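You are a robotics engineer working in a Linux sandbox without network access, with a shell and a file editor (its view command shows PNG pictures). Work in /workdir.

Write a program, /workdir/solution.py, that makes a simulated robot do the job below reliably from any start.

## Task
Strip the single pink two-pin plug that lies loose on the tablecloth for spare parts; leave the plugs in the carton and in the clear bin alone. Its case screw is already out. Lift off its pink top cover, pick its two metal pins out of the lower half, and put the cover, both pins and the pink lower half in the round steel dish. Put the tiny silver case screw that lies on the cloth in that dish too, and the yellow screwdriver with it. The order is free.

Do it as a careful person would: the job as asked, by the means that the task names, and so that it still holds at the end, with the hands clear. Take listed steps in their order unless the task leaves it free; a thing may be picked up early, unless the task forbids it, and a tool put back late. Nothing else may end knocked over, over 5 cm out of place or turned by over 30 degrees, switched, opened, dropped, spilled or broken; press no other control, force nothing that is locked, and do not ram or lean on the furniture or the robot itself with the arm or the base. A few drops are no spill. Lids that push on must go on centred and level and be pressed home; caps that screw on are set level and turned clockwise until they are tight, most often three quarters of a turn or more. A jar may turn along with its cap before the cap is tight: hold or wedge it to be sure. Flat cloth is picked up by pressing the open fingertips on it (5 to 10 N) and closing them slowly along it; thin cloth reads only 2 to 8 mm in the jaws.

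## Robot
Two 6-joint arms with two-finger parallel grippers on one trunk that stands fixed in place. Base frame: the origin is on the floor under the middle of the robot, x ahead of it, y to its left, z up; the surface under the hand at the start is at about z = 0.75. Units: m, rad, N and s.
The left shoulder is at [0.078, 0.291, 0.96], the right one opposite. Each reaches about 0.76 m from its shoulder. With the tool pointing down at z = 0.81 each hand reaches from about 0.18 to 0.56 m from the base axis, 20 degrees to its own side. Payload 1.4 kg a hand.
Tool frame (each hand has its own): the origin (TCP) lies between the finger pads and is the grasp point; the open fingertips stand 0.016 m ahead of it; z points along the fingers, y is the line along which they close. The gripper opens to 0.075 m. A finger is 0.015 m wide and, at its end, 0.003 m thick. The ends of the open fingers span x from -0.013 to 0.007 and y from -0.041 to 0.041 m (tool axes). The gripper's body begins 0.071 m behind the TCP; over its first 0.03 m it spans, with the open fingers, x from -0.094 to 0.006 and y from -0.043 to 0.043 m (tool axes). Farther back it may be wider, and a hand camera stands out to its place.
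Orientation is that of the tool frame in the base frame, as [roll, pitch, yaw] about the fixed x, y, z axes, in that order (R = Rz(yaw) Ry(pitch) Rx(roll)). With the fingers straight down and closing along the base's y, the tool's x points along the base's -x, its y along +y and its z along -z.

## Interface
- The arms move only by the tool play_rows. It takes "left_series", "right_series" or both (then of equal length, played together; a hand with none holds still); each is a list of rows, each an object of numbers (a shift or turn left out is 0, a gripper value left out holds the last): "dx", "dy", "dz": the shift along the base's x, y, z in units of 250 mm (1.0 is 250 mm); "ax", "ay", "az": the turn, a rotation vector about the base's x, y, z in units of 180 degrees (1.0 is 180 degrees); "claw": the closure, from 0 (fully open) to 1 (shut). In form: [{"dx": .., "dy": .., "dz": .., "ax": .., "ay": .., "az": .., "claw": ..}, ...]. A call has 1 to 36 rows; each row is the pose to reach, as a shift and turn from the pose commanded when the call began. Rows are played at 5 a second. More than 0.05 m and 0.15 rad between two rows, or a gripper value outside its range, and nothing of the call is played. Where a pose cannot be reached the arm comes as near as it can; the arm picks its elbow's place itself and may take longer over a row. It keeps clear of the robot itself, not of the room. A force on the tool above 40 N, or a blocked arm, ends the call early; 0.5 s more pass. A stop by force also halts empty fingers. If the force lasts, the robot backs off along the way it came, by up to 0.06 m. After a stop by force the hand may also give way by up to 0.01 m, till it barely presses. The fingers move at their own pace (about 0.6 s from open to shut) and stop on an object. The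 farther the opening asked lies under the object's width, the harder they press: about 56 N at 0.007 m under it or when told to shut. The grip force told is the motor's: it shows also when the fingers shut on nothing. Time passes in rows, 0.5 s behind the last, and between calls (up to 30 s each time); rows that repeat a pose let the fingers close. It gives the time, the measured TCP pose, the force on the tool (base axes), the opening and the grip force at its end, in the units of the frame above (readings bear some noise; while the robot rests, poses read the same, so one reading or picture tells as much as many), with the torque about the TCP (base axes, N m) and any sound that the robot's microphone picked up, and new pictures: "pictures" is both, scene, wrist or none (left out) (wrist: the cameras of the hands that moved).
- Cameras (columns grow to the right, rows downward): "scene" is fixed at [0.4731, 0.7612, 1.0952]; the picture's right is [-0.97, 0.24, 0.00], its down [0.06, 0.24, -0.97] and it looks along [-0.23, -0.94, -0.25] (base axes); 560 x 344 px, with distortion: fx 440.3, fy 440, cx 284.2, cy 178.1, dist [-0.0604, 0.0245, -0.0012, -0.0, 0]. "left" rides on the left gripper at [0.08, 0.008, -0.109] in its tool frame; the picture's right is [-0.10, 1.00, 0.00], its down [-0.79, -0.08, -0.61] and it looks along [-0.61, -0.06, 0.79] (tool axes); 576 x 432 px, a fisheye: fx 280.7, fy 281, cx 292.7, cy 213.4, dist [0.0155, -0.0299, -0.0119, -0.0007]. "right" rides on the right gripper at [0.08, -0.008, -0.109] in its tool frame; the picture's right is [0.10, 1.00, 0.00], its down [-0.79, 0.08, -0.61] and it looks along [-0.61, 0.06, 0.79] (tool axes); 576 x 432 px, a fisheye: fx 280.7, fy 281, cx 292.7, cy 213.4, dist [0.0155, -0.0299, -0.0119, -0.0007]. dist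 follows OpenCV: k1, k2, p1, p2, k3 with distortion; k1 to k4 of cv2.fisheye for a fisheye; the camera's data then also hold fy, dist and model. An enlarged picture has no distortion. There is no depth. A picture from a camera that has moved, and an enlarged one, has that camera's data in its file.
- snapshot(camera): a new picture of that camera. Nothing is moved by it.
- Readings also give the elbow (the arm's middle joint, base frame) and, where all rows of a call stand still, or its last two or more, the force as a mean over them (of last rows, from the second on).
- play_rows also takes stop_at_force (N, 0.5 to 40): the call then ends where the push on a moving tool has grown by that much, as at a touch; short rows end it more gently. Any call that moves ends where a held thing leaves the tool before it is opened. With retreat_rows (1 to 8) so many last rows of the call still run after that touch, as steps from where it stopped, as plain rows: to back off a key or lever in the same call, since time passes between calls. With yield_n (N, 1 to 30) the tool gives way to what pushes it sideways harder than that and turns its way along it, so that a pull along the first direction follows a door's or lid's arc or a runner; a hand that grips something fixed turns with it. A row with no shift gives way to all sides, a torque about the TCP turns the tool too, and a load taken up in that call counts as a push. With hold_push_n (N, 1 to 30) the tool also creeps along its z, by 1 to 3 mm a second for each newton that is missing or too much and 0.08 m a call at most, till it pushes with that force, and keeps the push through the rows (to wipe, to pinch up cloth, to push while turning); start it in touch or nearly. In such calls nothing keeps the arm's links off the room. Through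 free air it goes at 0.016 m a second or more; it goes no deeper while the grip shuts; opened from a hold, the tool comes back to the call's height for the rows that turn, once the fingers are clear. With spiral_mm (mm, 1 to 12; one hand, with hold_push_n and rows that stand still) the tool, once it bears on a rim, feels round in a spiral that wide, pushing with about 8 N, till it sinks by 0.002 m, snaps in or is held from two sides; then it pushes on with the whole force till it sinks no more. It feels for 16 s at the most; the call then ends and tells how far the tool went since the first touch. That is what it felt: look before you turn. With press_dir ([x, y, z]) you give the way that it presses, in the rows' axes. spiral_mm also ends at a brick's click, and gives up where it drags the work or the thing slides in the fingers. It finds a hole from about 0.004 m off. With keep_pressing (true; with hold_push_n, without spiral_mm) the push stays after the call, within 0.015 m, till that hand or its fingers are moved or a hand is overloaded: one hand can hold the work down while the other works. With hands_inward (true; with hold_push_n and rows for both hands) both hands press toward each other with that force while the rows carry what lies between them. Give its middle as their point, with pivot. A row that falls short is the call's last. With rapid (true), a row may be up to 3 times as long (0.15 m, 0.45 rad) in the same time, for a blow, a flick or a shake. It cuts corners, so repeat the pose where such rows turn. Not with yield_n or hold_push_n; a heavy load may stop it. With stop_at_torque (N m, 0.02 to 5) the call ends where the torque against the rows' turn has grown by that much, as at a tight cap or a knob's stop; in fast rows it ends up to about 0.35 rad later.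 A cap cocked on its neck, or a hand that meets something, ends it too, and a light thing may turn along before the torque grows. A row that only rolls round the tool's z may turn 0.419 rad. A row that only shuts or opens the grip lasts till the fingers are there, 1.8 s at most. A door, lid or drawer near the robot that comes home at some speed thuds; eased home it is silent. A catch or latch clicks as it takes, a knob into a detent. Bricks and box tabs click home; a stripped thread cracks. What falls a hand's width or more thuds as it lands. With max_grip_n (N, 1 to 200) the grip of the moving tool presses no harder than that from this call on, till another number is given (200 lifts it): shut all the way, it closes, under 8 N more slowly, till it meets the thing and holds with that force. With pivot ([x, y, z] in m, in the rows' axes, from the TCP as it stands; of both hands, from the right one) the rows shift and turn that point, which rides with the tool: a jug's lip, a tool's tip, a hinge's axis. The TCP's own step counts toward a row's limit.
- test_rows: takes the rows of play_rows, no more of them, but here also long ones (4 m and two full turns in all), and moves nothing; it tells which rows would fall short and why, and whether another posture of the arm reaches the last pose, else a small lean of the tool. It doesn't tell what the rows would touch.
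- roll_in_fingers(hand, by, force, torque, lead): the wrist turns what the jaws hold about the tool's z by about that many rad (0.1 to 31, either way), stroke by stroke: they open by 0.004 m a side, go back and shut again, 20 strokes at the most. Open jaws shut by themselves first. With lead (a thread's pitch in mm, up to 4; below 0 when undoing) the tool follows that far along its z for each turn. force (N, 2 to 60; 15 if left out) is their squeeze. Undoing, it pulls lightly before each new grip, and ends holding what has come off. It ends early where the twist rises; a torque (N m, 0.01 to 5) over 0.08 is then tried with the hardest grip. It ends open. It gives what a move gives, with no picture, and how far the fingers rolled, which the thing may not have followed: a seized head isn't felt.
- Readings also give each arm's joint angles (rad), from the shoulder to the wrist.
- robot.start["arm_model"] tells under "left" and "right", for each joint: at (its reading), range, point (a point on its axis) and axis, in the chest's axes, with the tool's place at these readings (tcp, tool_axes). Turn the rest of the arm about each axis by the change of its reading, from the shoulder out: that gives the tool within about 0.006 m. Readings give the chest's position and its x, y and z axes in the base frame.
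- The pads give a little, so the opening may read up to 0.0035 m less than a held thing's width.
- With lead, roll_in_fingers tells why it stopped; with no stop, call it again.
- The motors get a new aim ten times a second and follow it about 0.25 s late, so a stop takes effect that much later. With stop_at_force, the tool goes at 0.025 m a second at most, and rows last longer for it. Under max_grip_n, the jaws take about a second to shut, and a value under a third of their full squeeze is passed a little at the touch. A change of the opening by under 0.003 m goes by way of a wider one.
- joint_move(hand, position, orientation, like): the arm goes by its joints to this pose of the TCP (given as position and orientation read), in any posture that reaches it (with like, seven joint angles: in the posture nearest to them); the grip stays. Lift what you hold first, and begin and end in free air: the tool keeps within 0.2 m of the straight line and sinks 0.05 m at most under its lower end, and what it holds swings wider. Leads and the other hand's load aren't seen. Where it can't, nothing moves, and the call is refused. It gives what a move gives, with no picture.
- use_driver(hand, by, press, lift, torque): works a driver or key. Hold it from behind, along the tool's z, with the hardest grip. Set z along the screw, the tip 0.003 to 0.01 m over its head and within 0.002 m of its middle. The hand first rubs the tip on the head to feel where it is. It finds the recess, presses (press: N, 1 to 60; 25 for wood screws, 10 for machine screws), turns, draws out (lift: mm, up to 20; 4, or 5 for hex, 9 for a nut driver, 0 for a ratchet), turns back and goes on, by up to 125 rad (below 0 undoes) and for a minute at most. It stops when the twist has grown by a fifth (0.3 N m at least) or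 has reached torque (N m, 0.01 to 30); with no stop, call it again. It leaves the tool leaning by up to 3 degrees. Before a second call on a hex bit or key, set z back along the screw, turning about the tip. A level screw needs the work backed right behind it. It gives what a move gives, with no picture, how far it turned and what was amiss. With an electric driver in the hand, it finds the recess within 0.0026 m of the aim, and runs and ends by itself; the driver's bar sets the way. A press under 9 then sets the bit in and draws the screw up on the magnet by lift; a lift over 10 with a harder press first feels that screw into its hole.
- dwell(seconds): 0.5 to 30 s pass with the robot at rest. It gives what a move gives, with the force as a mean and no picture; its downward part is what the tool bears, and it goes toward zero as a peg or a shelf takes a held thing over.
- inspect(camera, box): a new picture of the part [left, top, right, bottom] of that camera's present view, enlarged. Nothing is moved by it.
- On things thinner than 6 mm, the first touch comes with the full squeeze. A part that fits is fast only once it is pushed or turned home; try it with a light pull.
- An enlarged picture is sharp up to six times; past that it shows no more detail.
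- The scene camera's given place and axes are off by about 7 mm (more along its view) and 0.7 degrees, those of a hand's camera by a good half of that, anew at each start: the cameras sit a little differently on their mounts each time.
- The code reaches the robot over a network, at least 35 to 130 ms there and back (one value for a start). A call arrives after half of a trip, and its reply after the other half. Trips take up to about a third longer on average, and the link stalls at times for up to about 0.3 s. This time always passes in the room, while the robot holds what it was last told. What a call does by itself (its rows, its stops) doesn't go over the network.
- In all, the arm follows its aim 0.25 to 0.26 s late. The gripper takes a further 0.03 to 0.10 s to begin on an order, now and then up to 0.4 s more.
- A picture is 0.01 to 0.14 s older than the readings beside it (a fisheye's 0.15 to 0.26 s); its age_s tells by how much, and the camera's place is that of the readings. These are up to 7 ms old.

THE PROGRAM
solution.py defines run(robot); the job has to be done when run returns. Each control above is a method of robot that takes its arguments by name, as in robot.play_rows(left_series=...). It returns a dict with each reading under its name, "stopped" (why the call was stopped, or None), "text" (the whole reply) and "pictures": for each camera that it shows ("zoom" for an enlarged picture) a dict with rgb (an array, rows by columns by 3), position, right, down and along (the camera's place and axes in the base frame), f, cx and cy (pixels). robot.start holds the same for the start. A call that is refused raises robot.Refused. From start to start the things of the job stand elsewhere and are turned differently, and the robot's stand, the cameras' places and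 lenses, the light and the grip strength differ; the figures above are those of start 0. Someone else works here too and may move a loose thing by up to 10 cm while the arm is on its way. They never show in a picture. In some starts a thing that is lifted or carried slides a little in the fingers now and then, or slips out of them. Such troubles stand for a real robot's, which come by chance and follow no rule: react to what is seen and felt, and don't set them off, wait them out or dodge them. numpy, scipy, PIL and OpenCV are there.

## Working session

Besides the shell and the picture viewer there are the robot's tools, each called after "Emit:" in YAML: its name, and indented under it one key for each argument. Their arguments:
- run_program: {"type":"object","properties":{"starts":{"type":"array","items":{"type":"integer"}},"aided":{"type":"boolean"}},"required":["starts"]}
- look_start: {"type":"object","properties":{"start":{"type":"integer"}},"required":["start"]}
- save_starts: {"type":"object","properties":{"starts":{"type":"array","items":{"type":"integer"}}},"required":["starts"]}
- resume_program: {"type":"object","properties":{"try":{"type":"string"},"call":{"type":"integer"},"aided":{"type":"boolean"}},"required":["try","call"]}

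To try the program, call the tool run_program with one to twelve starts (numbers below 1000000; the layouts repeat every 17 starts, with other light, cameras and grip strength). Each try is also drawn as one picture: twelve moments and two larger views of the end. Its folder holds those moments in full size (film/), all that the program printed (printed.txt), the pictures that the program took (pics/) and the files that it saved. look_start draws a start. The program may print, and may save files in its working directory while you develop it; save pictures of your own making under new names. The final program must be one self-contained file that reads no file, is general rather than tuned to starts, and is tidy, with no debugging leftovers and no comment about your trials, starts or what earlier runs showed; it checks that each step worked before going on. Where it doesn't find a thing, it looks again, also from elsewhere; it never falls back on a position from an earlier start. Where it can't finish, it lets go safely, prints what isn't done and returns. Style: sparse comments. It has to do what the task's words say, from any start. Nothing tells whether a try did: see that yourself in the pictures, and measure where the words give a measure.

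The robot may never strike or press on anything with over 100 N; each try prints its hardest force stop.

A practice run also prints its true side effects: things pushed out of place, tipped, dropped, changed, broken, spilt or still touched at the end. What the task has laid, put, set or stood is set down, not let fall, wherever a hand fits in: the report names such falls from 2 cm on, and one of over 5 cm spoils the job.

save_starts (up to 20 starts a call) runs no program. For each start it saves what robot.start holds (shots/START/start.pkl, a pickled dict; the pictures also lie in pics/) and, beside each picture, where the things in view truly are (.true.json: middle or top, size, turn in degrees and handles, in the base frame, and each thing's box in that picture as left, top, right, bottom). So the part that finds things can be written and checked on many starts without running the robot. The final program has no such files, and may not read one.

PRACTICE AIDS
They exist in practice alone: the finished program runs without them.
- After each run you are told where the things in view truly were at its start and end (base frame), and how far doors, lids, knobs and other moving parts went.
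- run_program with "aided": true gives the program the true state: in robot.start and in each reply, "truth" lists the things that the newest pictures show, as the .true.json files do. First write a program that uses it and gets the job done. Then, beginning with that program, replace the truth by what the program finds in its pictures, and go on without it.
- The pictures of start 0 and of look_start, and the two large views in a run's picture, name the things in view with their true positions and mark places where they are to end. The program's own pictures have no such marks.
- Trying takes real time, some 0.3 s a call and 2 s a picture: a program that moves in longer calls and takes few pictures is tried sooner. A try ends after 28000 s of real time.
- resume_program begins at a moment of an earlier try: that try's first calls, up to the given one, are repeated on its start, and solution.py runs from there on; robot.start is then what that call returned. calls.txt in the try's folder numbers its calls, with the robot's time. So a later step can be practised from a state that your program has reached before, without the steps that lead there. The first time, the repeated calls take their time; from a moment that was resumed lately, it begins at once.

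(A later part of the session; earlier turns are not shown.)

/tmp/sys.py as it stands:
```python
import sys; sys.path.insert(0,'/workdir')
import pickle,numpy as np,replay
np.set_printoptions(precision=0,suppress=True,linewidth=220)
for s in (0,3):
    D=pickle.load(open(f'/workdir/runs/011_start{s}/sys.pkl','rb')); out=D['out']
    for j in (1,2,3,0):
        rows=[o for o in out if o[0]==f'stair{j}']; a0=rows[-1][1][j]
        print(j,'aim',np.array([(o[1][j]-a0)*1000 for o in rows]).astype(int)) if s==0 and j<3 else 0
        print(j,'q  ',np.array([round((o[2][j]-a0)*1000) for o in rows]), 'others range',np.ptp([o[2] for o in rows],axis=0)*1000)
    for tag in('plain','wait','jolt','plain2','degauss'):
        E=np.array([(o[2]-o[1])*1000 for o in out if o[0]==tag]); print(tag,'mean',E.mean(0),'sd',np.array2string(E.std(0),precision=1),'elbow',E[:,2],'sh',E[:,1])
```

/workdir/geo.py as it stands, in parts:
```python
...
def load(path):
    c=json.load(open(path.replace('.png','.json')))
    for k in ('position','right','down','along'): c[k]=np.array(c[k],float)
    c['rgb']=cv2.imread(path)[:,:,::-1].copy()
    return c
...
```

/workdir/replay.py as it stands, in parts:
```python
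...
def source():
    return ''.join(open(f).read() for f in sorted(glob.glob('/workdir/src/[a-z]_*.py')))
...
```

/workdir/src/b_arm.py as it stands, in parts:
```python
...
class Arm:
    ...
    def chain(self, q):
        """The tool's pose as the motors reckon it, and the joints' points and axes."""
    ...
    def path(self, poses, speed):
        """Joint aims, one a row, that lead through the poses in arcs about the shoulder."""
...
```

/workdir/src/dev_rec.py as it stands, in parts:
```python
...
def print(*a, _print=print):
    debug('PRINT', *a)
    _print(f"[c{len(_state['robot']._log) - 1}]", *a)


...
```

```bash
cd /workdir && cat src/e_rig.py src/f_plan.py src/dev_rec.py
```

```text
# Survey poses of the left hand (x, y, z, yaw, pitch); the right hand's are mirrored.
SURVEY = [(0.40, 0.16, 0.93, -0.3, 0.0), (0.38, 0.13, 0.86, 0.7, 0.0), (0.53, 0.14, 0.88, -0.2, 0.45),
          (0.48, 0.34, 0.92, 0.5, 0.15), (0.33, 0.33, 0.85, -1.2, -0.1), (0.29, 0.17, 0.90, -0.5, -0.25)]
PARK = (0.27, 0.33, 0.95, 0.0, 0.0)


def hand_pose(arm, x, y, z, yaw, pitch):
    return np.array([x, arm.side * y, z]), attitude(arm.side * yaw, pitch)


class Rig:
    """The robot, moving and seeing in the frame of the cloth map."""

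    def __init__(self, robot):
        self.robot = robot
        self.arms = [Arm(robot.start, name) for name in ('left', 'right')]
        self.cloth, self.views = ClothMap([]), []
        self.bare = self.table = None

    def other(self, arm):
        return self.arms[arm.side > 0]

    def play(self, aims, **options):
        """Plays joint aims {arm: rows}."""
        count = max(map(len, aims.values()))
        aims = {arm: list(q) + [q[-1]] * (count - len(q)) for arm, q in aims.items()}
        for first in range(0, count, 36):
            series = {arm.name + '_series': arm.rows(q[first:first + 36], arm.opening) for arm, q in aims.items()}
            reply = self.robot.play_rows(**series, pictures='none', **options)
            stopped = reply['stopped']
            for arm in self.arms:
                arm.read(reply)
            for arm, q in aims.items():
                arm.aim = q[first:first + 36][-1]
                if stopped or norm(arm.lead()) > 0.03:
                    arm.aim, stopped = arm.q.copy(), stopped or 'the arm fell short'
            if stopped:
                raise Trouble(stopped)

    def move(self, arm, *poses, speed=0.03):
        aims = arm.path(poses, speed)
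        self.play({arm: aims + aims[-1:] * 2})

    def grip(self, arm, opening, **options):
        arm.opening = min(opening, FULL_OPEN)
        self.play({arm: [arm.aim] * 3}, **options)

    def settle(self, arm, p, within):
        """Creeps to the place, or till the fingers bear on something, and takes the strain off the sticky joints."""
        for tries in range(30):
            error = p - arm.pose[0]
            if norm(error * [0.6, 0.6, 1]) < within * (1 + 0.02 * tries) or norm(arm.lead()) > 0.013:
                break
            self.play({arm: [arm.shifted_aim(np.clip(0.6 * error, -0.004, 0.004))] * 2})
            debug('  step', (arm.pose[0] - p) * 1000, arm.lead() * 1000, arm.force[2])
        self.play({arm: [arm.q] * 2})
        debug('settled', tries, (arm.pose[0] - p) * 1000)

    def place_view(self, arm, picture):
        view = View(picture)
        view.t, view.R = arm.camera(arm.q)[:2]
        p, R = arm.pose
        for side, k in grid((-1, 1), range(len(FINGER) - 1)):
            view.hide(p + finger_points(np.linspace(*FINGER[k:k + 2, 0], 3), side, max(arm.width, 0)) @ R.T)
        view.hide(p + grid((0.008, -0.04, -0.09), (-0.05, 0, 0.05), (-0.075, -0.12)) @ R.T)
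        if arm.load is not None:
            view.hide(p + arm.load @ R.T)
        slack = 0.001 if arm.measured else 0.01
        view.clear = cv2.erode(view.clear, disc(1 + slack * view.focal[0] / 0.15))
        return view

    def snapshot(self, arm):
        arm.wide = self.place_view(arm, self.robot.snapshot(camera=arm.name)['pictures'][arm.name])
        return arm.wide

    def look(self, arm):
        """A hand picture, located on the cloth; the arm learns its true place from it."""
        view, before = self.snapshot(arm), arm.pose[0]
        view.located = self.cloth.locate(view) or self.cloth.locate(view, rough=True)
        if view.located:
            arm.learn(view)
        debug('look', arm.name, view.located, (arm.pose[0] - before) * 1000)
        return view

    def enlarge(self, arm, u, size):
        u = np.clip(u, size, arm.wide.size - size)
        box = [int(x) for x in np.r_[u - size, u + size]]
        return self.robot.inspect(camera=arm.name, box=box)['pictures']['zoom']

    def zoom(self, arm, point, half):
        """An enlarged picture that reaches about half metres to each side of the point."""
        wide = arm.wide
        wide.t, wide.R = arm.camera(arm.q)[:2]
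        return self.place_view(arm, self.enlarge(arm, wide.project(point), np.clip(half * wide.per_metre(point), 48, 100)))

    def measure_fingers(self, arm):
        ends = np.array([(-0.012, s * FULL_OPEN / 2, 0) for s in (-1, 1)]) @ arm.mount[0] + arm.tip_in_camera
        arm.measure_fingers([View(self.enlarge(arm, u, 58)) for u in arm.wide.pixels(ends)])

    def survey(self):
        """Maps the cloth with both hands and finds the arms' errors."""
        shots = []
        for k in range(-1, len(SURVEY)):
            if k >= 0:
                aims = {arm: arm.path([hand_pose(arm, *SURVEY[k if arm.side > 0 else -1 - k])], 0.035)
                        for arm in self.arms}
                self.play({arm: q + q[-1:] * 2 for arm, q in aims.items()})
            for arm in self.arms:
                picture = (self.robot.start if k < 0 else self.robot.snapshot(camera=arm.name))['pictures'][arm.name]
                arm.wide = View(picture)
                if not arm.measured:
                    self.measure_fingers(arm)
                arm.wide = self.place_view(arm, picture)
                shots.append((arm, arm.q, arm.wide))
        self.calibrate(shots)

    def calibrate(self, shots):
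        """Joins the survey's pictures, given as (arm, joint angles, view), into the map."""
        views = [view for _, _, view in shots]
        for _ in range(2):
            counts = adjust_bundle(views, [features_of(*pattern_of(view)) for view in views], match_features, 0.001)
            debug('features', counts)
        views = [view for view, count in zip(views, counts) if count > 30]
        for _ in range(2):
            table = ClothMap(views).table()[1]
            marks = [(pattern, weight * table) for pattern, weight in map(pattern_of, views)]
            counts = adjust_bundle(views, marks, lambda a, b: match_patches(a, b, 4, 20, 0.8), 0.0003)
            views = [view for view, count in zip(views, counts) if count > 50]
            debug('matches', counts)
        for arm in self.arms:
            arm.sightings = [(q, view.t, view.R) for owner, q, view in shots if owner is arm and view in views]
            if not arm.sightings or not arm.measured:
                raise Trouble(f"the {arm.name} hand's camera could not be calibrated")
        gauge = fit_arms(self.arms)
        self.views = views
        for view in self.views:
            view.t, view.R = regauge(gauge, view.t, view.R)
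        self.cloth = ClothMap(self.views)
        self.bare, self.table = self.cloth.table()


def along(slack):
    """Turns of the hand that put the pads along a thing or nearly so, with their costs."""
    return [(k * np.pi + s * slack, 0.7 * abs(s)) for s in (0, -1, 1) for k in (0, 1)]


CRUISE = RIM + 0.016
SHELL_HOLDS = [(0.006, 0, 0.028, 0), (0.006, np.pi, 0.028, 0), (0, np.pi / 2, 0.043, 1), (0, -np.pi / 2, 0.043, 1)]
# For each shape: the ways to hold it (place along it, turn, width, cost), the height of the pads' middle
# and of the fingertips over its base, the most that the fingers may lean sideways, and the squeeze.
GRIPS = {'plug': (SHELL_HOLDS, 0.013, 0.0098, 0.0, 20),
         'shell': (SHELL_HOLDS, 0.005, 0.0015, 0.0, 20),
         'pin': ([(0, t, 0.006, cost) for t, cost in along(0.25)], 0.004, 0.001, 0.3, 20),
         'screw': ([(0, t, 0.005, cost) for t, cost in along(0.3)], 0.0025, 0.0, 0.1, 15),
         'upright screw': ([(0, t, 0.005, 0) for t in np.arange(0, 6.2, 0.3)], 0.012, 0.005, 0.2, 15),
         'screwdriver': ([(x, t, 0.017, 30 * abs(x) + cost) for x in (0.002, -0.012) for t, cost in along(0.15)],
                         0.0085, 0.0015, 0.3, 35)}


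class Hold:
    """A fingertip pose for gripping or letting go."""

    def __init__(self, cost, arm, p, R, width, opening):
        self.cost, self.arm, self.p, self.R, self.width, self.opening = cost, arm, p, R, width, opening


def relief(things, dish, margin):
    """The heights of what stands on the table, grown sideways by the margin."""
    away = norm(cell_points(np.moveaxis(np.indices(MAP_SHAPE), 0, -1)) - dish, axis=-1)
    heights = np.interp(away, [FLOOR_RADIUS, 0.0705, RIM_RADIUS], [FLOOR, RIM, RIM], right=TABLE).astype(np.float32)
    for thing in things:
        points = thing.points()
        cells = np.clip(np.round(cells_of(points)).astype(int), 0, np.array(MAP_SHAPE) - 1)
        np.maximum.at(heights, tuple(cells.T), points[:, 2])
    return cv2.dilate(heights, disc(margin / CELL))


def touch_height(heights, points, p, R):
    """The fingertips' height at which points that ride with the hand meet the heights, for each pose."""
    offsets = points @ np.swapaxes(R, -1, -2)
    return (on_map(heights, p[..., None, :] + offsets) - offsets[..., 2]).max(-1)


def cruising(p, R, load=None):
    """The place over p at which the open hand and its load pass over everything."""
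    points = hand_points(FULL_OPEN) if load is None else np.r_[hand_points(0.03), load]
    lowest = (points @ np.swapaxes(R, -1, -2))[..., 2].min(-1)
    return np.concatenate([p[..., :2], np.maximum(p[..., 2] + 0.02, CRUISE - lowest)[..., None]], -1)


def posture_cost(arm, p, R, load=None):
    """Infinite where the pose, or the one over it, is out of reach; high where the elbow is nearly straight."""
    q, ok = arm.reach(p, R, margin=0.06)
    ok &= arm.reach(cruising(p, R, load), R)[1]
    twist = wrap(angles_of(R)[:, 0] - arm.bearing(p))
    return np.where(ok, (twist / 2.2) ** 2 + (np.maximum(0.8 - q[:, 2], 0) / 0.25) ** 2, np.inf)


def plan_grip(arms, thing, others, dish):
    """The best way to take the thing, with the way on to the dish in mind."""
    holds, middle, low, lean, _ = GRIPS[thing.shape]
    choice, pitch, roll, gap = grid(range(len(holds)), np.arange(-0.3, 0.71, 0.1), span(lean + 0.01, 0.1), (0.016, 0.01)).T
    place, turned, width, cost = np.array(holds)[choice.astype(int)].T
    R, opening = attitude(thing.yaw + turned, pitch, roll), width + gap
    point = thing.p + place[:, None] * heading(thing.yaw) + middle * UP
    rise = low - middle + 0.0055 * np.abs(np.sin(pitch)) + opening / 2 * np.abs(np.sin(roll))
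    p = point + R[:, :, 2] * (rise / R[:, 2, 2])[:, None]
    cost = cost + (pitch / 0.45) ** 2 + (roll / 0.2) ** 2 + (gap < 0.015)
    for margin, penalty in ((0.0015, 30), (0.004, 3), (0.008, 1)):
        heights = relief(others, dish, margin)
        heights[heights <= TABLE] -= 0.005
        for size in np.unique(opening):
            same = opening == size
            cost[same] += penalty * (touch_height(heights, hand_points(size), p[same], R[same]) > p[same, 2] - margin / 2)
    plans = []
    for arm in arms:
        needed = (arm.radius(dish) - 0.48) / 0.23
        carry = 6 if needed > 0.6 else np.minimum((np.maximum(needed - pitch, 0) / 0.3) ** 2, 6) + max(needed, 0)
        total = cost + carry + posture_cost(arm, p, R)
        k = np.argmin(total)
        plans.append(Hold(total[k], arm, p[k], R[k], width[k], opening[k]))
    best = min(plans, key=lambda plan: plan.cost)
    debug('grip plan', thing.shape, [round(plan.cost, 1) for plan in plans], best.arm.name, best.p, np.degrees(angles_of(best.R)).round(), best.opening)
    if not np.isfinite(best.cost):
        raise Trouble(f'the {thing.kind} is out of reach')
    return best


def plan_release(grip, thing, others, dish, spots, spot_cost):
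    """The best way to set the held thing down at one of the spots, or None."""
    arm, random = grip.arm, np.random.default_rng(0)
    opening = grip.width + 0.008
    load = (thing.points(0.006) - grip.p) @ grip.R
    middle = (thing.p + SHAPES[thing.shape][0][-1] / 2 * UP - grip.p) @ grip.R
    _, pitch, roll = angles_of(grip.R)
    tight, roomy = (relief(others, dish, margin) for margin in (0.0045, 0.009))
    count = 5000
    spot = spots[random.integers(len(spots), size=count)]
    x = np.c_[spot[:, :2], random.uniform(-1.7, 1.7, count), pitch + random.uniform(-0.4, 0.7, count) * random.integers(2, size=count),
              roll * random.choice([0, 0.5, 1], count)]
    best = None
    for spread in (1.0, 0.4, 0):
        x[:, 3] = np.clip(x[:, 3], -0.35, 0.7)
        spot = np.c_[x[:, :2], np.full(len(x), spots[0, 2])]
        R = attitude(arm.bearing(spot) + x[:, 2], x[:, 3], x[:, 4])
        p = spot - R @ middle
        lowest = [np.maximum(touch_height(heights, load, p, R), touch_height(heights, hand_points(opening), p, R))
                  for heights in (tight, roomy)]
        fall = lowest[0] - p[:, 2] - SHAPES[thing.shape][0][-1] / 2
        p[:, 2] = lowest[0] + 0.0015
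        cost = fall / 0.003 + np.minimum((lowest[1] - lowest[0]) / 0.005, 1.5) + spot_cost(p[:, None] + load @ np.swapaxes(R, 1, 2))
        cost += ((x[:, 3] - pitch) / 0.4) ** 2 + ((x[:, 4] - roll) / 0.2) ** 2 + np.where(fall > 0.017, np.inf, 0)
        order = np.argsort(cost + (x[:, 2] / 2.2) ** 2 + 20 * np.maximum(arm.radius(p) - 0.5 - 0.23 * x[:, 3], 0) ** 0.5)[:400]
        cost = cost[order] + posture_cost(arm, p[order], R[order], load)
        k = order[np.argmin(cost)]
        if not np.isfinite(cost.min()):
            break
        best = Hold(cost.min(), arm, p[k], R[k], grip.width, opening)
        debug_fall = fall[k]
        elite = x[order[np.argsort(cost)[:10]]]
        x = np.r_[elite, np.repeat(elite, 100, 0) + spread * random.normal(size=(1000, 5)) * [0.004, 0.004, 0.15, 0.05, 0]]
    if best:
        debug('release plan', round(best.cost, 1), best.p - dish * [1, 1, 0], np.degrees(angles_of(best.R)).round(), 'fall', round(debug_fall * 1000, 1))
    return best


import pickle as _pickle, time as _time, traceback as _tb
np.set_printoptions(precision=3, suppress=True, linewidth=200, legacy='1.25')
_state = dict(robot=None, lines=[], views=[], t0=_time.process_time())


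def debug(*a):
    r = _state['robot']
    _state['lines'].append(f'[c{len(r._log) - 1} p{r._pic}] ' + ' '.join(str(x) for x in a))


def print(*a, _print=print):
    debug('PRINT', *a)
    _print(f"[c{len(_state['robot']._log) - 1}]", *a)


def dev_look(job, arm, thing):
    if DEV_LOOKS:
        job.rig.look(arm)
        job.rig.zoom(arm, arm.pose[0] if arm.load is not None else thing.p, 0.04)
        if arm.load is not None and thing.p[2] > TABLE:
            job.rig.zoom(arm, thing.p, 0.04)


class Recorder:
    def __init__(self, robot):
        self._robot, self._log, self._pic = robot, [], 0
        self.Refused = robot.Refused
        self.start = robot.start
        self._keep('start', {}, robot.start)

    def _keep(self, name, args, r):
        light = {k: v for k, v in r.items() if k != 'pictures'}
        light['pictures'] = {c: {k: v for k, v in p.items() if k != 'rgb'} for c, p in (r.get('pictures') or {}).items()}
        self._pic += bool(r.get('pictures'))
        self._log.append((name, args, light))
        if r.get('stopped'):
            debug('STOPPED', r['stopped'], '|', r['text'][:300])

    def __getattr__(self, name):
        def call(**args):
            r = getattr(self._robot, name)(**args)
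            self._keep(name, args, r)
            return r
        return call


_place = Rig.place_view
def _place_view(self, arm, picture):
    view = _place(self, arm, picture)
    view.call, view.arm, view.tip, view.held = len(self.robot._log) - 1, arm.name, arm.pose, arm.load is not None
    _state['views'].append(view)
    for old in _state['views'][14:-6]: old.cache = {}
    return view
Rig.place_view = _place_view


def run(robot):
    robot = _state['robot'] = Recorder(robot)
    job = Job(robot)
    try:
        job.do()
        print('stored', [t.kind for t in job.stored])
    except Exception:
        print(_tb.format_exc()[-900:])
    finally:
        views = [dict({k: x for k, x in v.__dict__.items() if k not in ('rgb', 'cache', 'clear')}, clear=cv2.imencode('.png', v.clear)[1]) for v in _state['views']]
        _pickle.dump(dict(log=robot._log, views=views, dish=job.dish, things=[t.__dict__ for t in job.stored + job.lying]), open('log.pkl', 'wb'))
        debug('cpu', round(_time.process_time() - _state['t0']))
        open('debug.txt', 'w').write('\n'.join(_state['lines']) + '\n')
```

```bash
cd /workdir && cat src/g_job.py; cat replay.py pv.py lg.py; ls runs shots
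```

```text
NEEDED = {'shell': 2, 'pin': 2, 'screw': 1, 'screwdriver': 1}
SMALL = ('pin', 'screw')


def count(things, kind):
    return sum(thing.kind == kind or 2 * (kind == 'shell' and thing.kind == 'plug') for thing in things)


def family(thing):
    return 'shell' if thing.kind == 'plug' else thing.kind


class Job:
    def __init__(self, robot):
        self.rig = Rig(robot)
        self.dish = None
        self.lying, self.stored = [], []
        self.last_seen = {}

    def on_table(self, p, slack=0.0):
        near = np.array([on_map(self.rig.table, p + slack * heading(a)) for a in np.arange(6.0)]).max(0) > 0
        reach = np.min([arm.radius(p) for arm in self.rig.arms], 0) < 0.66
        return near & reach & (norm((p - self.dish)[..., :2], axis=-1) > RIM_RADIUS)

    def unseen(self, kinds):
        return [kind for kind in kinds if count(self.lying + self.stored, kind) < NEEDED[kind]]

    def note(self, thing):
        same = [old for old in self.lying if family(old) == family(thing) and norm(old.p - thing.p) < 0.015]
        if all(old.score <= thing.score for old in same):
            self.lying = [old for old in self.lying if old not in same] + [thing]

    def large_things(self, view, kinds):
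        def allowed(p):
            return self.on_table(p, 0.06)

        return ((find_plugs(view, allowed) if 'shell' in kinds else [])
                + (find_screwdrivers(view, allowed) if 'screwdriver' in kinds else []))

    def hide_known(self, view, kinds=('plug', 'shell', 'screwdriver')):
        view.hide(dish_points(self.dish))
        for thing in self.lying + self.stored:
            if thing.kind in kinds:
                for points in thing.boxes(0.002):
                    view.hide(points)
        return view

    # Moving about

    def travel(self, arm, p, R):
        """Goes up, across and down to the pose, with the other hand out of the way."""
        other = self.rig.other(arm)
        rest = hand_pose(other, *PARK)
        if norm(other.pose[0] - rest[0]) > 0.03:
            other.opening = FULL_OPEN
            self.rig.move(other, *self.rise(other), rest, speed=0.04)
        self.rig.move(arm, *self.rise(arm), (np.maximum(p, cruising(p - UP, R, arm.load)), R))

    def rise(self, arm):
        p, R = arm.pose
        high = cruising(p - UP, R, arm.load)
        return [(high, R)] if high[2] > p[2] + 0.006 else []

    def look_over(self, point, twist=0.0, distance=0.11):
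        """Brings a hand's camera over the point and takes a picture."""
        options = []
        for arm in self.rig.arms:
            pitch = np.arange(-0.2, 0.75, 0.05)
            R = attitude(arm.bearing(point) + twist, pitch)
            p = point - distance * R[:, :, 2]
            p[:, 2] = np.maximum(p[:, 2], CRUISE + 0.015)
            cost = pitch + 0.3 * posture_cost(arm, p, R) + 0.5 * norm(arm.pose[0] - point)
            options.append((cost.min(), arm, p[np.argmin(cost)], R[np.argmin(cost)]))
        cost, arm, p, R = min(options, key=lambda option: option[0])
        if not np.isfinite(cost):
            return None
        arm.opening = FULL_OPEN
        self.travel(arm, p, R)
        view = self.rig.look(arm)
        if view.located:
            self.rig.cloth.add(view)
            self.rig.table = self.rig.table | self.rig.cloth.table()[1]
        return arm

    # Finding things

    def search(self, kinds, around, reach=0.7, twist=0.0):
        """Looks over the table, from the given point outwards, till things of these kinds are found."""
        cells = grid(np.arange(0.1, 0.75, 0.015), np.arange(-0.7, 0.75, 0.015), [TABLE + 0.005])
        distance = norm((cells - around)[:, :2], axis=1)
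        done, tried, arm = distance > reach, [], None
        for _ in range(60):
            missing = self.unseen(kinds)
            todo = ~done & self.on_table(cells)
            for thing in self.lying:
                todo &= (norm(cells[:, None, :2] - thing.points(0.01)[:, :2], axis=2) > 0.008).all(1)
            if not missing or not todo.any():
                break
            near = np.zeros_like(todo) if arm is None else todo & self.well_seen(arm.wide, cells)
            near &= distance < distance[todo].min() + 0.06
            target = np.flatnonzero(near if near.any() else todo)
            target = target[np.argmin(distance[target])]
            middle = cells[todo & (norm(cells - cells[target], axis=1) < 0.08)].mean(0)
            if not near.any():
                arm = self.look_over((middle + cells[target]) / 2, twist)
                if arm is not None:
                    for thing in self.large_things(arm.wide, missing):
                        self.note(thing)
                    self.hide_known(arm.wide)
            done[target] = True
            if arm is None:
                done |= norm(cells - cells[target], axis=1) < 0.04
            elif not set(missing) & set(SMALL):
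                done |= self.well_seen(arm.wide, cells) & arm.wide.sees(cells, 50)
            else:
                tile = self.hide_known(self.rig.zoom(arm, middle, 0.09))
                done |= self.well_seen(tile, cells)
                self.examine(arm, tile, tried)

    @staticmethod
    def well_seen(view, points):
        return view.sees(points, 25) & ((view.t[2] - TABLE) / ((points - view.t) ** 2).sum(-1) > 2.1)

    def examine(self, arm, tile, tried):
        """Takes a closer look at each sharp spot of the tile."""
        for pixels, _, _ in sharp_spots(tile):
            point = tile.ground(pixels.mean(0), TABLE + 0.005)
            known = [thing.points(0.01) for thing in self.lying] + tried
            if (tile.t[2] - TABLE) / norm(point - tile.t) ** 2 < 1.9 or not self.on_table(point):
                continue
            if all(norm((points - point)[..., :2], axis=-1).min() > 0.008 for points in known):
                tried.append(point)
                for thing in find_small(self.hide_known(self.rig.zoom(arm, point, 0.035))):
                    if self.on_table(thing.p):
                        debug('found', thing.shape, thing.p, round(np.degrees(thing.yaw)))
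                        self.note(thing)

    def find(self, kind):
        for twist in (0.0, 0.9, -0.9):
            self.search([kind], self.last_seen[kind], twist=twist) if not count(self.lying, kind) else None
            found = [thing for thing in self.lying if family(thing) == kind]
            if found:
                return max(found, key=lambda thing: thing.score)
        raise Trouble(f'the {kind} is not to be found')

    def follow_dish(self, view):
        """Finds the dish anew in the picture; False if it is not to be seen near its last place."""
        for half in (0.012, 0.14):
            dish = find_dish([view], self.dish, half)
            if dish is not None:
                for thing in self.stored:
                    thing.p = thing.p + dish - self.dish
                self.dish = dish
                return True
        return False

    # Handling things

    def approach(self, thing):
        """Hovers over the thing till a picture from there bears the plan out."""
        for _ in range(4):
            others = [other for other in self.lying + self.stored if other is not thing]
            grip = plan_grip(self.rig.arms, thing, others, self.dish)
            arm = grip.arm
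            if _ and arm is last.arm and norm(grip.p - last.p) < 0.012 and norm(turn_between(grip.R, last.R)) < 0.35:
                return thing, grip
            last, arm.opening = grip, FULL_OPEN
            self.travel(arm, grip.p, grip.R)
            view = self.rig.look(arm)
            self.lying.remove(thing)
            self.last_seen[family(thing)] = thing.p
            if thing.kind in SMALL:
                seen = find_small(self.hide_known(self.rig.zoom(arm, thing.p + 0.005 * UP, 0.04)))
            else:
                seen = self.large_things(view, [family(thing)])
            seen = [new for new in seen if family(new) == family(thing) and self.on_table(new.p, 0.06)
                    and all(norm(new.p - old.p) > 0.015 for old in self.lying if family(old) == family(new))]
            if not seen:
                raise Trouble(f'the {thing.kind} is not where it was')
            before, thing = thing, min(seen, key=lambda new: norm(new.p - thing.p))
            debug('seen', thing.shape, thing.p, (thing.p - before.p) * 1000, round(np.degrees(wrap(thing.yaw - before.yaw))), round(thing.score, 2))
            self.lying.append(thing)
        raise Trouble(f'no steady view of the {thing.kind}')

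    def take(self, thing, grip):
        arm, rig = grip.arm, self.rig
        arm.opening = grip.opening
        rig.move(arm, (cruising(grip.p - UP, grip.R), grip.R))
        rig.move(arm, (grip.p + 0.02 * UP, grip.R), (grip.p + 0.004 * UP, grip.R), speed=0.012)
        rig.look(arm)
        rig.move(arm, (grip.p, grip.R), speed=0.004)
        rig.settle(arm, grip.p, grip.R, 0.001)
        rig.grip(arm, 0.0, max_grip_n=GRIPS[thing.shape][-1])
        grip.p, grip.R = arm.pose
        debug('closed', round(arm.width * 1000, 1), 'at', grip.p, arm.force)
        self.lying.remove(thing)
        if thing.kind == 'plug':
            self.lying.append(Thing('shell', thing.p, thing.yaw))
            thing = Thing('shell', thing.p, thing.yaw, base=TABLE + 0.008)
        if not grip.width - 0.0045 < arm.width < grip.width + 0.005:
            raise Trouble(f'the fingers missed the {thing.kind}')
        arm.load = (thing.points(0.006) - grip.p) @ grip.R
        rig.move(arm, (grip.p + 0.02 * UP, grip.R), speed=0.008)
        rig.move(arm, *self.rise(arm), speed=0.015)
        debug('lifted', round(arm.width * 1000, 1))
        dev_look(self, arm, thing)
        return thing

    def plan_into_dish(self, thing, grip):
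        spots = self.dish + grid(span(0.056, 0.002), span(0.056, 0.002), [FLOOR - TABLE])
        across = heading(min(self.rig.arms, key=lambda arm: arm.radius(self.dish)).bearing(self.dish) + np.pi / 2)

        def spot_cost(points):
            """Keeps a lane free for the screwdriver."""
            if thing.kind == 'screwdriver':
                return 0
            return np.maximum(0.016 - np.abs((points - self.dish) @ across).min(1), 0) / 0.005

        spots = spots[norm((spots - self.dish)[:, :2], axis=1) < 0.056]
        return plan_release(grip, thing, self.lying + self.stored, self.dish, spots, spot_cost)

    def plan_hand_over(self, thing, grip):
        """A place on the bare cloth from which the other arm can take the thing."""
        other = self.rig.other(grip.arm)
        free = cv2.erode(self.rig.bare, disc(0.025 / CELL)) & (relief(self.lying, self.dish, 0.035) <= TABLE)
        spots = grid(np.arange(0.15, 0.55, 0.004), span(0.3, 0.004), [TABLE])
        spots = spots[(on_map(free, spots) > 0) & (other.radius(spots) < 0.54) & (grip.arm.radius(spots) < 0.6)]

        def spot_cost(points):
            crowded = 5 * (on_map(free, points) == 0).mean(1) + 20 * (on_map(self.rig.table, points) == 0).any(1)
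            return crowded + np.maximum(other.radius(points[:, 0]) - 0.42, 0) / 0.04

        return plan_release(grip, thing, self.lying + self.stored, self.dish, spots, spot_cost) if len(spots) else None

    def deliver(self, thing, grip):
        """Sets the held thing in the dish, or where the other arm can reach it."""
        arm, rig = grip.arm, self.rig
        for _ in range(4):
            dish, place = self.dish, self.plan_into_dish(thing, grip)
            in_dish = place is not None and place.cost < 12
            if not in_dish:
                place = self.plan_hand_over(thing, grip) or grip
            self.travel(arm, place.p, place.R)
            view = rig.look(arm)
            if not in_dish:
                break
            if not self.follow_dish(view):
                raise Trouble('the dish is not where it was')
            if norm(self.dish - dish) < 0.004:
                place.p = place.p + self.dish - dish
                break
        rig.move(arm, (place.p + 0.012 * UP, place.R), speed=0.012)
        rig.move(arm, (place.p, place.R), speed=0.005)
        rig.settle(arm, place.p, place.R, 0.0018)
        debug('letting go', round(arm.width * 1000, 1), arm.force)
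        if arm.width < grip.width - 0.0045:
            raise Trouble(f'the {thing.kind} has left the fingers')
        rig.grip(arm, arm.width + 0.009)
        p, R = arm.pose
        arm.load = None
        rig.move(arm, (p + 0.015 * UP, R), speed=0.008)
        rig.move(arm, *self.rise(arm), speed=0.02)
        axis = R @ grip.R.T @ heading(thing.yaw)
        left = Thing(thing.shape, p + R @ grip.R.T @ (thing.p - grip.p), np.arctan2(axis[1], axis[0]),
                     base=FLOOR if in_dish else TABLE)
        (self.stored if in_dish else self.lying).append(left)
        dev_look(self, arm, left)

    def recover(self):
        for arm in self.rig.arms:
            try:
                if arm.opening < FULL_OPEN:
                    self.rig.grip(arm, max(arm.width, 0) + 0.009)
                arm.load = None
                if self.rise(arm):
                    self.rig.move(arm, *self.rise(arm), speed=0.015)
            except Trouble as trouble:
                print(trouble)

    def put_away(self, kind):
        for _ in range(4 * NEEDED[kind] + 4):
            if count(self.stored, kind) >= NEEDED[kind]:
                return
            try:
                thing, grip = self.approach(self.find(kind))
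                self.deliver(self.take(thing, grip), grip)
            except Trouble as trouble:
                print(trouble)
                self.recover()

    def do(self):
        rig = self.rig
        rig.survey()
        self.dish = find_dish(rig.views[:8], np.array([0.4, -0.12]), 0.34)
        for view in rig.views:
            for thing in self.large_things(view, NEEDED):
                self.note(thing)
        debug('things', [(thing.shape, thing.p[:2], round(thing.score, 2)) for thing in self.lying])
        plug = max([thing for thing in self.lying if family(thing) == 'shell'], key=lambda thing: thing.score)
        self.last_seen = dict.fromkeys(NEEDED, plug.p)
        self.search(NEEDED, plug.p)
        for kind in NEEDED:
            self.put_away(kind)
        for arm in rig.arms:
            rig.move(arm, *self.rise(arm), hand_pose(arm, *PARK))


import pickle, glob, cv2, numpy as np, os
def load_log(run):
    log=pickle.load(open(run+'/log.pkl','rb'))
    files=sorted(os.path.basename(f) for f in glob.glob(run+'/pics/*.png'))
    nums=sorted({f[:-4].split('_')[0] for f in files},key=int); k=0
    for name,args,r in log:
        if r['pictures']:
            for c,p in r['pictures'].items():
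                p['file']=f'{run}/pics/{nums[k]}_{c}.png'; p['rgb']=cv2.imread(p['file'])[:,:,::-1].copy()
            k+=1
    return log
def truth_of(log):
    T={}
    for _,_,r in log:
        for t in r.get('truth') or []:
            if 'centre' in t: T[t['name'],tuple(np.round(t['centre'],2))]=t
    return list(T.values())
def save(p,im): cv2.imwrite(p,np.clip(im,0,255).astype(np.uint8)[:,:,::-1] if im.ndim==3 else np.clip(im,0,255).astype(np.uint8))
def tile(ims,cols):
    ims=[np.clip(i,0,255).astype(np.uint8) for i in ims]; ims=[np.dstack([i]*3) if i.ndim==2 else i for i in ims]
    h=max(i.shape[0] for i in ims); w=max(i.shape[1] for i in ims); M=np.zeros((h*((len(ims)+cols-1)//cols),w*cols,3),np.uint8)
    for k,i in enumerate(ims): M[k//cols*h:k//cols*h+i.shape[0],k%cols*w:k%cols*w+i.shape[1]]=i
    return M
def source():
    return ''.join(open(f).read() for f in sorted(glob.glob('/workdir/src/[a-z]_*.py')))
def load_cal(run, G):
    c=pickle.load(open(run+'/cal.pkl','rb'))
    def mk(cls,d):
        o=cls.__new__(cls); o.__dict__.update(d); o.cache={}; return o
    return dict(arms=[mk(G['Arm'],a) for a in c['arms']],views=[mk(G['View'],v) for v in c['views']],later=[mk(G['View'],v) for v in c['later']],cloth=mk(G['ClothMap'],c['cloth']),truth=c['truth'])
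#!/usr/bin/env python3
"""pv.py RUN COLS CELL call call-call ... : montage of the pictures taken at these calls -> /tmp/pv.png"""
import sys, pickle, glob, os, cv2, numpy as np
def files_by_call(run):
    log=pickle.load(open(run+'/log.pkl','rb')); log=log['log'] if isinstance(log,dict) else log
    files=sorted(os.path.basename(f) for f in glob.glob(run+'/pics/*.png'))
    nums=sorted({f[:-4].split('_')[0] for f in files},key=int); k=0; out={}
    need=sum(1 for l in log if l[2]['pictures'])
    k=len(nums)-need
    for c,(name,args,r) in enumerate(log):
        if r['pictures']:
            out[c]=[f'{run}/pics/{nums[k]}_{cam}.png' for cam in r['pictures']]; k+=1
    return out
if __name__=='__main__':
    run,cols,cell=sys.argv[1],int(sys.argv[2]),int(sys.argv[3])
    if not os.path.isdir(run): run='runs/'+run
    F=files_by_call(run); sel=[]
    for a in sys.argv[4:]:
        lo,hi=(map(int,a.split('-')) if '-' in a else (int(a),int(a)))
        sel+=[(c,f) for c in range(lo,hi+1) for f in F.get(c,[])]
    ims=[]
    for c,f in sel:
        im=cv2.imread(f); s=cell/max(im.shape[:2]); im=cv2.resize(im,None,fx=s,fy=s,interpolation=cv2.INTER_AREA if s<1 else cv2.INTER_CUBIC)
        cv2.putText(im,f'c{c}',(3,14),0,0.5,(0,255,0),1); ims.append(im)
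    rows=[ims[i:i+cols] for i in range(0,len(ims),cols)]
    M=np.zeros((sum(max(i.shape[0] for i in r) for r in rows),cols*cell,3),np.uint8); y=0
    for r in rows:
        for j,i in enumerate(r): M[y:y+i.shape[0],j*cell:j*cell+i.shape[1]]=i
        y+=max(i.shape[0] for i in r)
    cv2.imwrite('/tmp/pv.png',M); print([c for c,_ in sel])
#!/usr/bin/env python3
"""lg.py RUN lo hi [arm]: readings per call"""
import sys,pickle,os,numpy as np
np.set_printoptions(precision=4,suppress=True,linewidth=220)
run=sys.argv[1]; run=run if os.path.isdir(run) else 'runs/'+run
log=pickle.load(open(run+'/log.pkl','rb'))['log']
for c in range(int(sys.argv[2]),int(sys.argv[3])+1):
    n,a,r=log[c]
    if n in('snapshot','inspect'): continue
    for arm in ('left','right'):
        if arm+'_series' in a or a.get('hand')==arm:
            s=a.get(arm+'_series',[{}]); l=s[-1]
            print(c,arm[0],len(s),'d',np.round([l.get(k,0)*250 for k in('dx','dy','dz')],1),'p',np.array(r[arm+'_position']),'F',np.round(r[arm+'_force'],1),'w',r[arm+'_gripper_width'],'q',np.round(r[arm+'_joint angles'],2)[[0,1,3,4,5,6]] if len(sys.argv)>4 else '',r.get('stopped') or '')
runs:
002_start0
003_start0
003_start3
004_start12
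005_start12
006_start0
006_start10
006_start3
006_start7
007_start0
007_start7
008_start0
009_start0
010_start0
011_start0
011_start3
012_start3
013_start0
013_start13
013_start2
013_start5
013_start8
014_start7

shots:
0
1
10
11
12
13
14
15
16
2
3
4
5
6
7
8
9
```

```bash
cd /workdir && ls shots/0 shots/0/pics start0/pics && python3 - <<'E'
import json,glob
for s in range(17):
    seen={}
    for f in glob.glob(f'shots/{s}/pics/*.true.json'):
        d=json.load(open(f))
        d=d if isinstance(d,list) else d.get('things',d)
        for t in d:
            c=t.get('centre') or t.get('middle') or t.get('top')
            seen[(t['name'],tuple(round(x,3) for x in c))]=t
    print(s)
    for (n,c),t in sorted(seen.items()):
        if any(k in n for k in('pin','cover','screw','dish','nut')) : print('   ',n,c,t.get('size'),t.get('turn',t.get('turn_deg')))
E
```

```text
shots/0:
pics
start.pkl

shots/0/pics:
000_left.json
000_left.png
000_left.true.json
000_right.json
000_right.png
000_right.true.json
000_scene.json
000_scene.png
000_scene.true.json

start0/pics:
000_left.json
000_left.png
000_right.json
000_right.png
000_scene.json
000_scene.png
0
    parts dish (0.418, -0.151, 0.764) [0.094, 0.094] None
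    plug cover (0.449, 0.014, 0.762) [0.028, 0.043, 0.008] None
    plug pin (0.52, 0.038, 0.754) [0.006, 0.029, 0.009] None
    plug pin (0.564, -0.075, 0.754) [0.006, 0.029, 0.009] None
    steel parts dish (0.418, -0.151, 0.771) [0.15, 0.146, 0.042] None
    yellow screwdriver (0.398, 0.188, 0.759) [0.141, 0.017, 0.017] None
1
    parts dish (0.523, -0.185, 0.764) [0.094, 0.094] None
    plug cover (0.461, 0.0, 0.762) [0.028, 0.043, 0.008] None
    plug pin (0.402, -0.088, 0.754) [0.006, 0.029, 0.009] None
    plug pin (0.534, -0.07, 0.754) [0.006, 0.029, 0.009] None
    steel parts dish (0.523, -0.185, 0.771) [0.15, 0.146, 0.042] None
    yellow screwdriver (0.391, 0.17, 0.759) [0.141, 0.017, 0.017] None
2
    parts dish (0.411, -0.203, 0.764) [0.094, 0.094] None
    plug cover (0.449, 0.122, 0.762) [0.028, 0.043, 0.008] None
    steel parts dish (0.411, -0.203, 0.771) [0.15, 0.146, 0.042] None
    yellow screwdriver (0.358, 0.403, 0.759) [0.141, 0.017, 0.017] None
3
    parts dish (0.381, -0.166, 0.764) [0.094, 0.094] None
    plug cover (0.429, 0.0, 0.762) [0.028, 0.043, 0.008] None
    plug pin (0.473, 0.115, 0.754) [0.006, 0.029, 0.009] None
    plug pin (0.501, -0.044, 0.754) [0.006, 0.029, 0.009] None
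    steel parts dish (0.381, -0.166, 0.771) [0.15, 0.146, 0.042] None
    yellow screwdriver (0.366, 0.145, 0.759) [0.141, 0.017, 0.017] None
4
    parts dish (0.372, -0.173, 0.764) [0.094, 0.094] None
    plug cover (0.409, 0.0, 0.762) [0.028, 0.043, 0.008] None
    plug pin (0.436, 0.077, 0.754) [0.006, 0.029, 0.009] None
    steel parts dish (0.372, -0.173, 0.771) [0.15, 0.146, 0.042] None
    yellow screwdriver (0.45, 0.287, 0.759) [0.141, 0.017, 0.017] None
5
    parts dish (0.508, -0.102, 0.764) [0.094, 0.094] None
    plug cover (0.449, 0.032, 0.762) [0.028, 0.043, 0.008] None
    plug pin (0.428, 0.089, 0.754) [0.006, 0.029, 0.009] None
    plug pin (0.558, 0.122, 0.754) [0.006, 0.029, 0.009] None
    steel parts dish (0.508, -0.102, 0.771) [0.15, 0.146, 0.042] None
    yellow screwdriver (0.361, 0.229, 0.759) [0.141, 0.017, 0.017] None
6
    parts dish (0.386, -0.281, 0.764) [0.094, 0.094] None
    plug cover (0.499, -0.043, 0.762) [0.028, 0.043, 0.008] None
    steel parts dish (0.386, -0.281, 0.771) [0.15, 0.146, 0.042] None
    yellow screwdriver (0.488, 0.219, 0.759) [0.141, 0.017, 0.017] None
7
    case screw (0.232, 0.102, 0.757) [0.005, 0.005, 0.015] None
    new pink plug (0.431, 0.744, 0.803) [0.028, 0.058, 0.016] None
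    new pink plug (0.46, 0.738, 0.803) [0.028, 0.058, 0.016] None
    parts dish (0.452, 0.014, 0.764) [0.094, 0.094] None
    plug cover (0.38, 0.254, 0.762) [0.028, 0.043, 0.008] None
    plug pin (0.379, 0.341, 0.754) [0.006, 0.029, 0.009] None
    plug pin (0.463, 0.389, 0.754) [0.006, 0.029, 0.009] None
    steel parts dish (0.452, 0.014, 0.771) [0.15, 0.146, 0.042] None
    yellow screwdriver (0.282, 0.442, 0.759) [0.141, 0.017, 0.017] None
8
    new pink plug (0.467, 0.78, 0.803) [0.028, 0.058, 0.016] None
    parts dish (0.434, 0.028, 0.764) [0.094, 0.094] None
    plug cover (0.355, 0.285, 0.762) [0.028, 0.043, 0.008] None
    plug pin (0.245, 0.299, 0.754) [0.006, 0.029, 0.009] None
    plug pin (0.427, 0.27, 0.754) [0.006, 0.029, 0.009] None
    steel parts dish (0.434, 0.028, 0.771) [0.15, 0.146, 0.042] None
    yellow screwdriver (0.365, 0.476, 0.759) [0.141, 0.017, 0.017] None
9
    parts dish (0.384, -0.211, 0.764) [0.094, 0.094] None
    plug cover (0.436, 0.0, 0.762) [0.028, 0.043, 0.008] None
    plug pin (0.358, 0.097, 0.754) [0.006, 0.029, 0.009] None
    plug pin (0.383, 0.052, 0.754) [0.006, 0.029, 0.009] None
    steel parts dish (0.384, -0.211, 0.771) [0.15, 0.146, 0.042] None
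    yellow screwdriver (0.502, 0.224, 0.759) [0.141, 0.017, 0.017] None
10
    parts dish (0.388, -0.222, 0.764) [0.094, 0.094] None
    plug cover (0.488, -0.05, 0.762) [0.028, 0.043, 0.008] None
    plug pin (0.376, -0.062, 0.754) [0.006, 0.029, 0.009] None
    plug pin (0.439, -0.045, 0.754) [0.006, 0.029, 0.009] None
    steel parts dish (0.388, -0.222, 0.771) [0.15, 0.146, 0.042] None
    yellow screwdriver (0.583, 0.181, 0.759) [0.141, 0.017, 0.017] None
11
    parts dish (0.354, -0.19, 0.764) [0.094, 0.094] None
    plug cover (0.424, 0.05, 0.762) [0.028, 0.043, 0.008] None
    steel parts dish (0.354, -0.19, 0.771) [0.15, 0.146, 0.042] None
    yellow screwdriver (0.608, 0.169, 0.759) [0.141, 0.017, 0.017] None
12
    parts dish (0.428, -0.091, 0.764) [0.094, 0.094] None
    plug cover (0.494, 0.05, 0.762) [0.028, 0.043, 0.008] None
    plug pin (0.401, 0.1, 0.754) [0.006, 0.029, 0.009] None
    plug pin (0.563, 0.091, 0.754) [0.006, 0.029, 0.009] None
    steel parts dish (0.428, -0.091, 0.771) [0.15, 0.146, 0.042] None
    yellow screwdriver (0.568, 0.201, 0.759) [0.141, 0.017, 0.017] None
13
    parts dish (0.425, -0.127, 0.764) [0.094, 0.094] None
    plug cover (0.417, 0.0, 0.762) [0.028, 0.043, 0.008] None
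    plug pin (0.314, -0.036, 0.754) [0.006, 0.029, 0.009] None
    plug pin (0.327, 0.084, 0.754) [0.006, 0.029, 0.009] None
    steel parts dish (0.425, -0.127, 0.771) [0.15, 0.146, 0.042] None
    yellow screwdriver (0.462, 0.105, 0.759) [0.141, 0.017, 0.017] None
14
    parts dish (0.425, -0.273, 0.764) [0.094, 0.094] None
    plug cover (0.409, 0.0, 0.762) [0.028, 0.043, 0.008] None
    plug pin (0.302, -0.095, 0.754) [0.006, 0.029, 0.009] None
    plug pin (0.484, 0.005, 0.754) [0.006, 0.029, 0.009] None
    steel parts dish (0.425, -0.273, 0.771) [0.15, 0.146, 0.042] None
    yellow screwdriver (0.359, 0.202, 0.759) [0.141, 0.017, 0.017] None
15
    parts dish (0.418, -0.382, 0.764) [0.094, 0.094] None
    plug cover (0.449, -0.04, 0.762) [0.028, 0.043, 0.008] None
    plug pin (0.384, 0.072, 0.754) [0.006, 0.029, 0.009] None
    steel parts dish (0.418, -0.382, 0.771) [0.15, 0.146, 0.042] None
    yellow screwdriver (0.446, 0.121, 0.759) [0.141, 0.017, 0.017] None
16
    parts dish (0.464, -0.121, 0.764) [0.094, 0.094] None
    plug cover (0.316, 0.05, 0.762) [0.028, 0.043, 0.008] None
    plug pin (0.263, -0.08, 0.754) [0.006, 0.029, 0.009] None
    plug pin (0.314, -0.017, 0.754) [0.006, 0.029, 0.009] None
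    steel parts dish (0.464, -0.121, 0.771) [0.15, 0.146, 0.042] None
    yellow screwdriver (0.428, 0.225, 0.759) [0.141, 0.017, 0.017] None
```

View /workdir/start0/pics/000_scene.png

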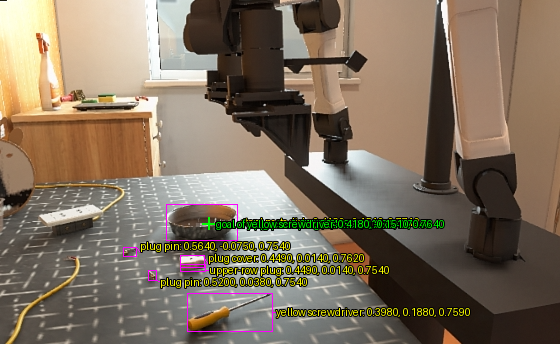

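View /workdir/start0/pics/000_left.png

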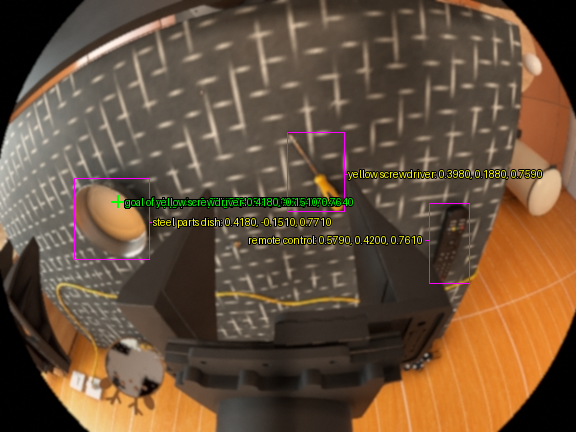

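```bash
cd /workdir && cat exp_self.py | head -50; python3 - <<'E'
import pickle
d=pickle.load(open('runs/014_start7/self.pkl','rb'))
print(type(d),len(d)); print(d[0] if isinstance(d,list) else list(d)[:5])
E
```

```text
def run(robot):
    rig=Rig(robot); arm=rig.arms[0]; out=[]
    rig.move(rig.arms[1],hand_pose(rig.arms[1],*PARK))
    rig.move(arm,(np.array([0.40,0.2,0.85]),attitude(0.0,0.0)))
    for x in (0.2,0.24,0.28):
      for y in (-0.1,0.0,0.1,0.2,0.3,0.4):
        for z in (0.752,0.82):
          for tw,pitch in ((0,0),(0,0.3),(0,-0.25),(1.2,0),(-1.2,0)):
            p=np.array([x,y,z]); R=attitude(arm.bearing(p)+tw,pitch); q,ok=arm.reach(p,R)
            if not ok: continue
            r=robot.test_rows(left_series=arm.rows([q],0.075))
            out.append(((x,y,z,tw,pitch),q,{k:v for k,v in r.items() if k!='pictures'}))
    _pickle.dump(out,open('self.pkl','wb'))
<class 'list'> 175
((0.2, -0.1, 0.752, 0, 0), array([ 1.23350396e+00,  9.51233002e-01,  1.26494385e+00,  9.09974503e-01,
        1.55343031e+00, -5.38054859e-04]), {'stopped': None, 'text': "left hand would fall short: row 1 (row 1: the arm would meet the robot's body; short by 0.045 m and 0.14 rad; no clear posture reaches the last pose from here)", 'left hand would fall short': "row 1 (row 1: the arm would meet the robot's body; short by 0.045 m and 0.14 rad; no clear posture reaches the last pose from here)"})
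```

```bash
cd /workdir && cat > /tmp/s1.py <<'E'
import pickle,numpy as np,sys
sys.path.insert(0,'/workdir')
from replay import *
G={'debug':lambda *a:None}; exec(source(),G)
start=pickle.load(open('shots/7/start.pkl','rb'))
arm=G['Arm'](start,'left')
np.set_printoptions(precision=3,suppress=True,linewidth=200)
print(arm.points, arm.limits)
d=pickle.load(open('runs/014_start7/self.pkl','rb'))
rows=[]
for key,q,r in d:
    p,R,pts,ax=arm.chain(q)
    cam=p+R@arm.mount[1]
    ok='every row' in r['text']
    rows.append((ok,key,q,pts[3],pts[4],cam,p,r['text']))
for ok,key,q,w,w2,cam,p,t in rows:
    rule=(q[2]<2.5)&(q[3]>0.1)&(w[0]>np.interp(abs(w[1]),[0.1,0.15,0.2,0.25],[0.265,0.235,0.235,0.1]))
    if rule and not ok or (not rule and ok and key[3:]==(0,0)):
        print(ok,rule,key,q[1:4],'w',w,'cam',cam,t[44:110] if not ok else '')
print(sum(r[0] for r in rows))
E
python3 /tmp/s1.py
```

```text
[[0.06  0.3   0.919]
 [0.078 0.309 0.96 ]
 [0.108 0.324 1.222]
 [0.334 0.436 1.224]
 [0.369 0.453 1.149]
 [0.333 0.435 1.115]] [[-2.583 -1.536  0.035 -1.536  0.035 -2.059]
 [ 3.019  2.059  3.054  1.536  3.107  2.059]]
True False (0.2, 0.4, 0.752, 0, 0) [0.215 2.579 0.346] w [0.236 0.425 1.008] cam [0.131 0.361 0.878] 
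True False (0.24, 0.0, 0.752, 0, 0) [0.703 1.746 0.682] w [ 0.263 -0.037  1.011] cam [0.206 0.071 0.88 ] 
True False (0.24, 0.0, 0.82, 0, 0) [0.57  1.662 0.899] w [ 0.263 -0.036  1.079] cam [0.207 0.072 0.948] 
True False (0.24, 0.3, 0.752, 0, 0) [0.242 2.546 0.355] w [0.284 0.3   1.007] cam [0.161 0.308 0.878] 
123
```

```bash
cd /workdir && python3 - <<'E'
import json,glob,numpy as np
for s in range(17):
    seen={}
    for f in glob.glob(f'shots/{s}/pics/*.true.json'):
        d=json.load(open(f))
        d=d if isinstance(d,list) else d.get('things',d)
        for t in d:
            c=t.get('centre') or t.get('middle') or t.get('top')
            seen[(t['name'],tuple(round(x,2) for x in c))]=t
    out=[]
    for (n,c),t in sorted(seen.items()):
        r=min(np.hypot(c[0]-.06,c[1]-.3),np.hypot(c[0]-.06,c[1]+.3))
        if not any(k in n for k in('pin','cover','screw','dish','nut','upper-row')) and r<0.8 and c[2]>0.74: out.append(f"{n} {c} {[round(x*1000) for x in t.get('size',[])]}")
    print(s,'; '.join(out))
E
```

```text
0 remote control (0.58, 0.42, 0.76) [44, 188, 22]
1 
2 
3 
4 
5 
6 
7 carton lock tab (0.5, 0.67, 0.8) []; next channel key (0.13, 0.71, 0.77) []; previous channel key (0.12, 0.7, 0.77) []; remote control (0.11, 0.71, 0.76) [44, 188, 22]; volume down key (0.11, 0.72, 0.77) []; wide carton flap (0.39, 0.74, 0.84) []
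8 carton lock tab (0.53, 0.7, 0.8) []; next channel key (0.17, 0.74, 0.77) []; previous channel key (0.16, 0.74, 0.77) []; remote control (0.15, 0.74, 0.76) [44, 188, 22]; remote power key (0.2, 0.8, 0.77) []; volume down key (0.14, 0.76, 0.77) []; volume up key (0.15, 0.76, 0.77) []; wide carton flap (0.42, 0.78, 0.84) []
9 
10 socket box (0.7, -0.24, 0.77) [69, 118, 38]
11 
12 
13 
14 remote control (0.58, 0.47, 0.76) [44, 188, 22]; socket box (0.7, -0.19, 0.77) [69, 118, 38]
15 
16 
```

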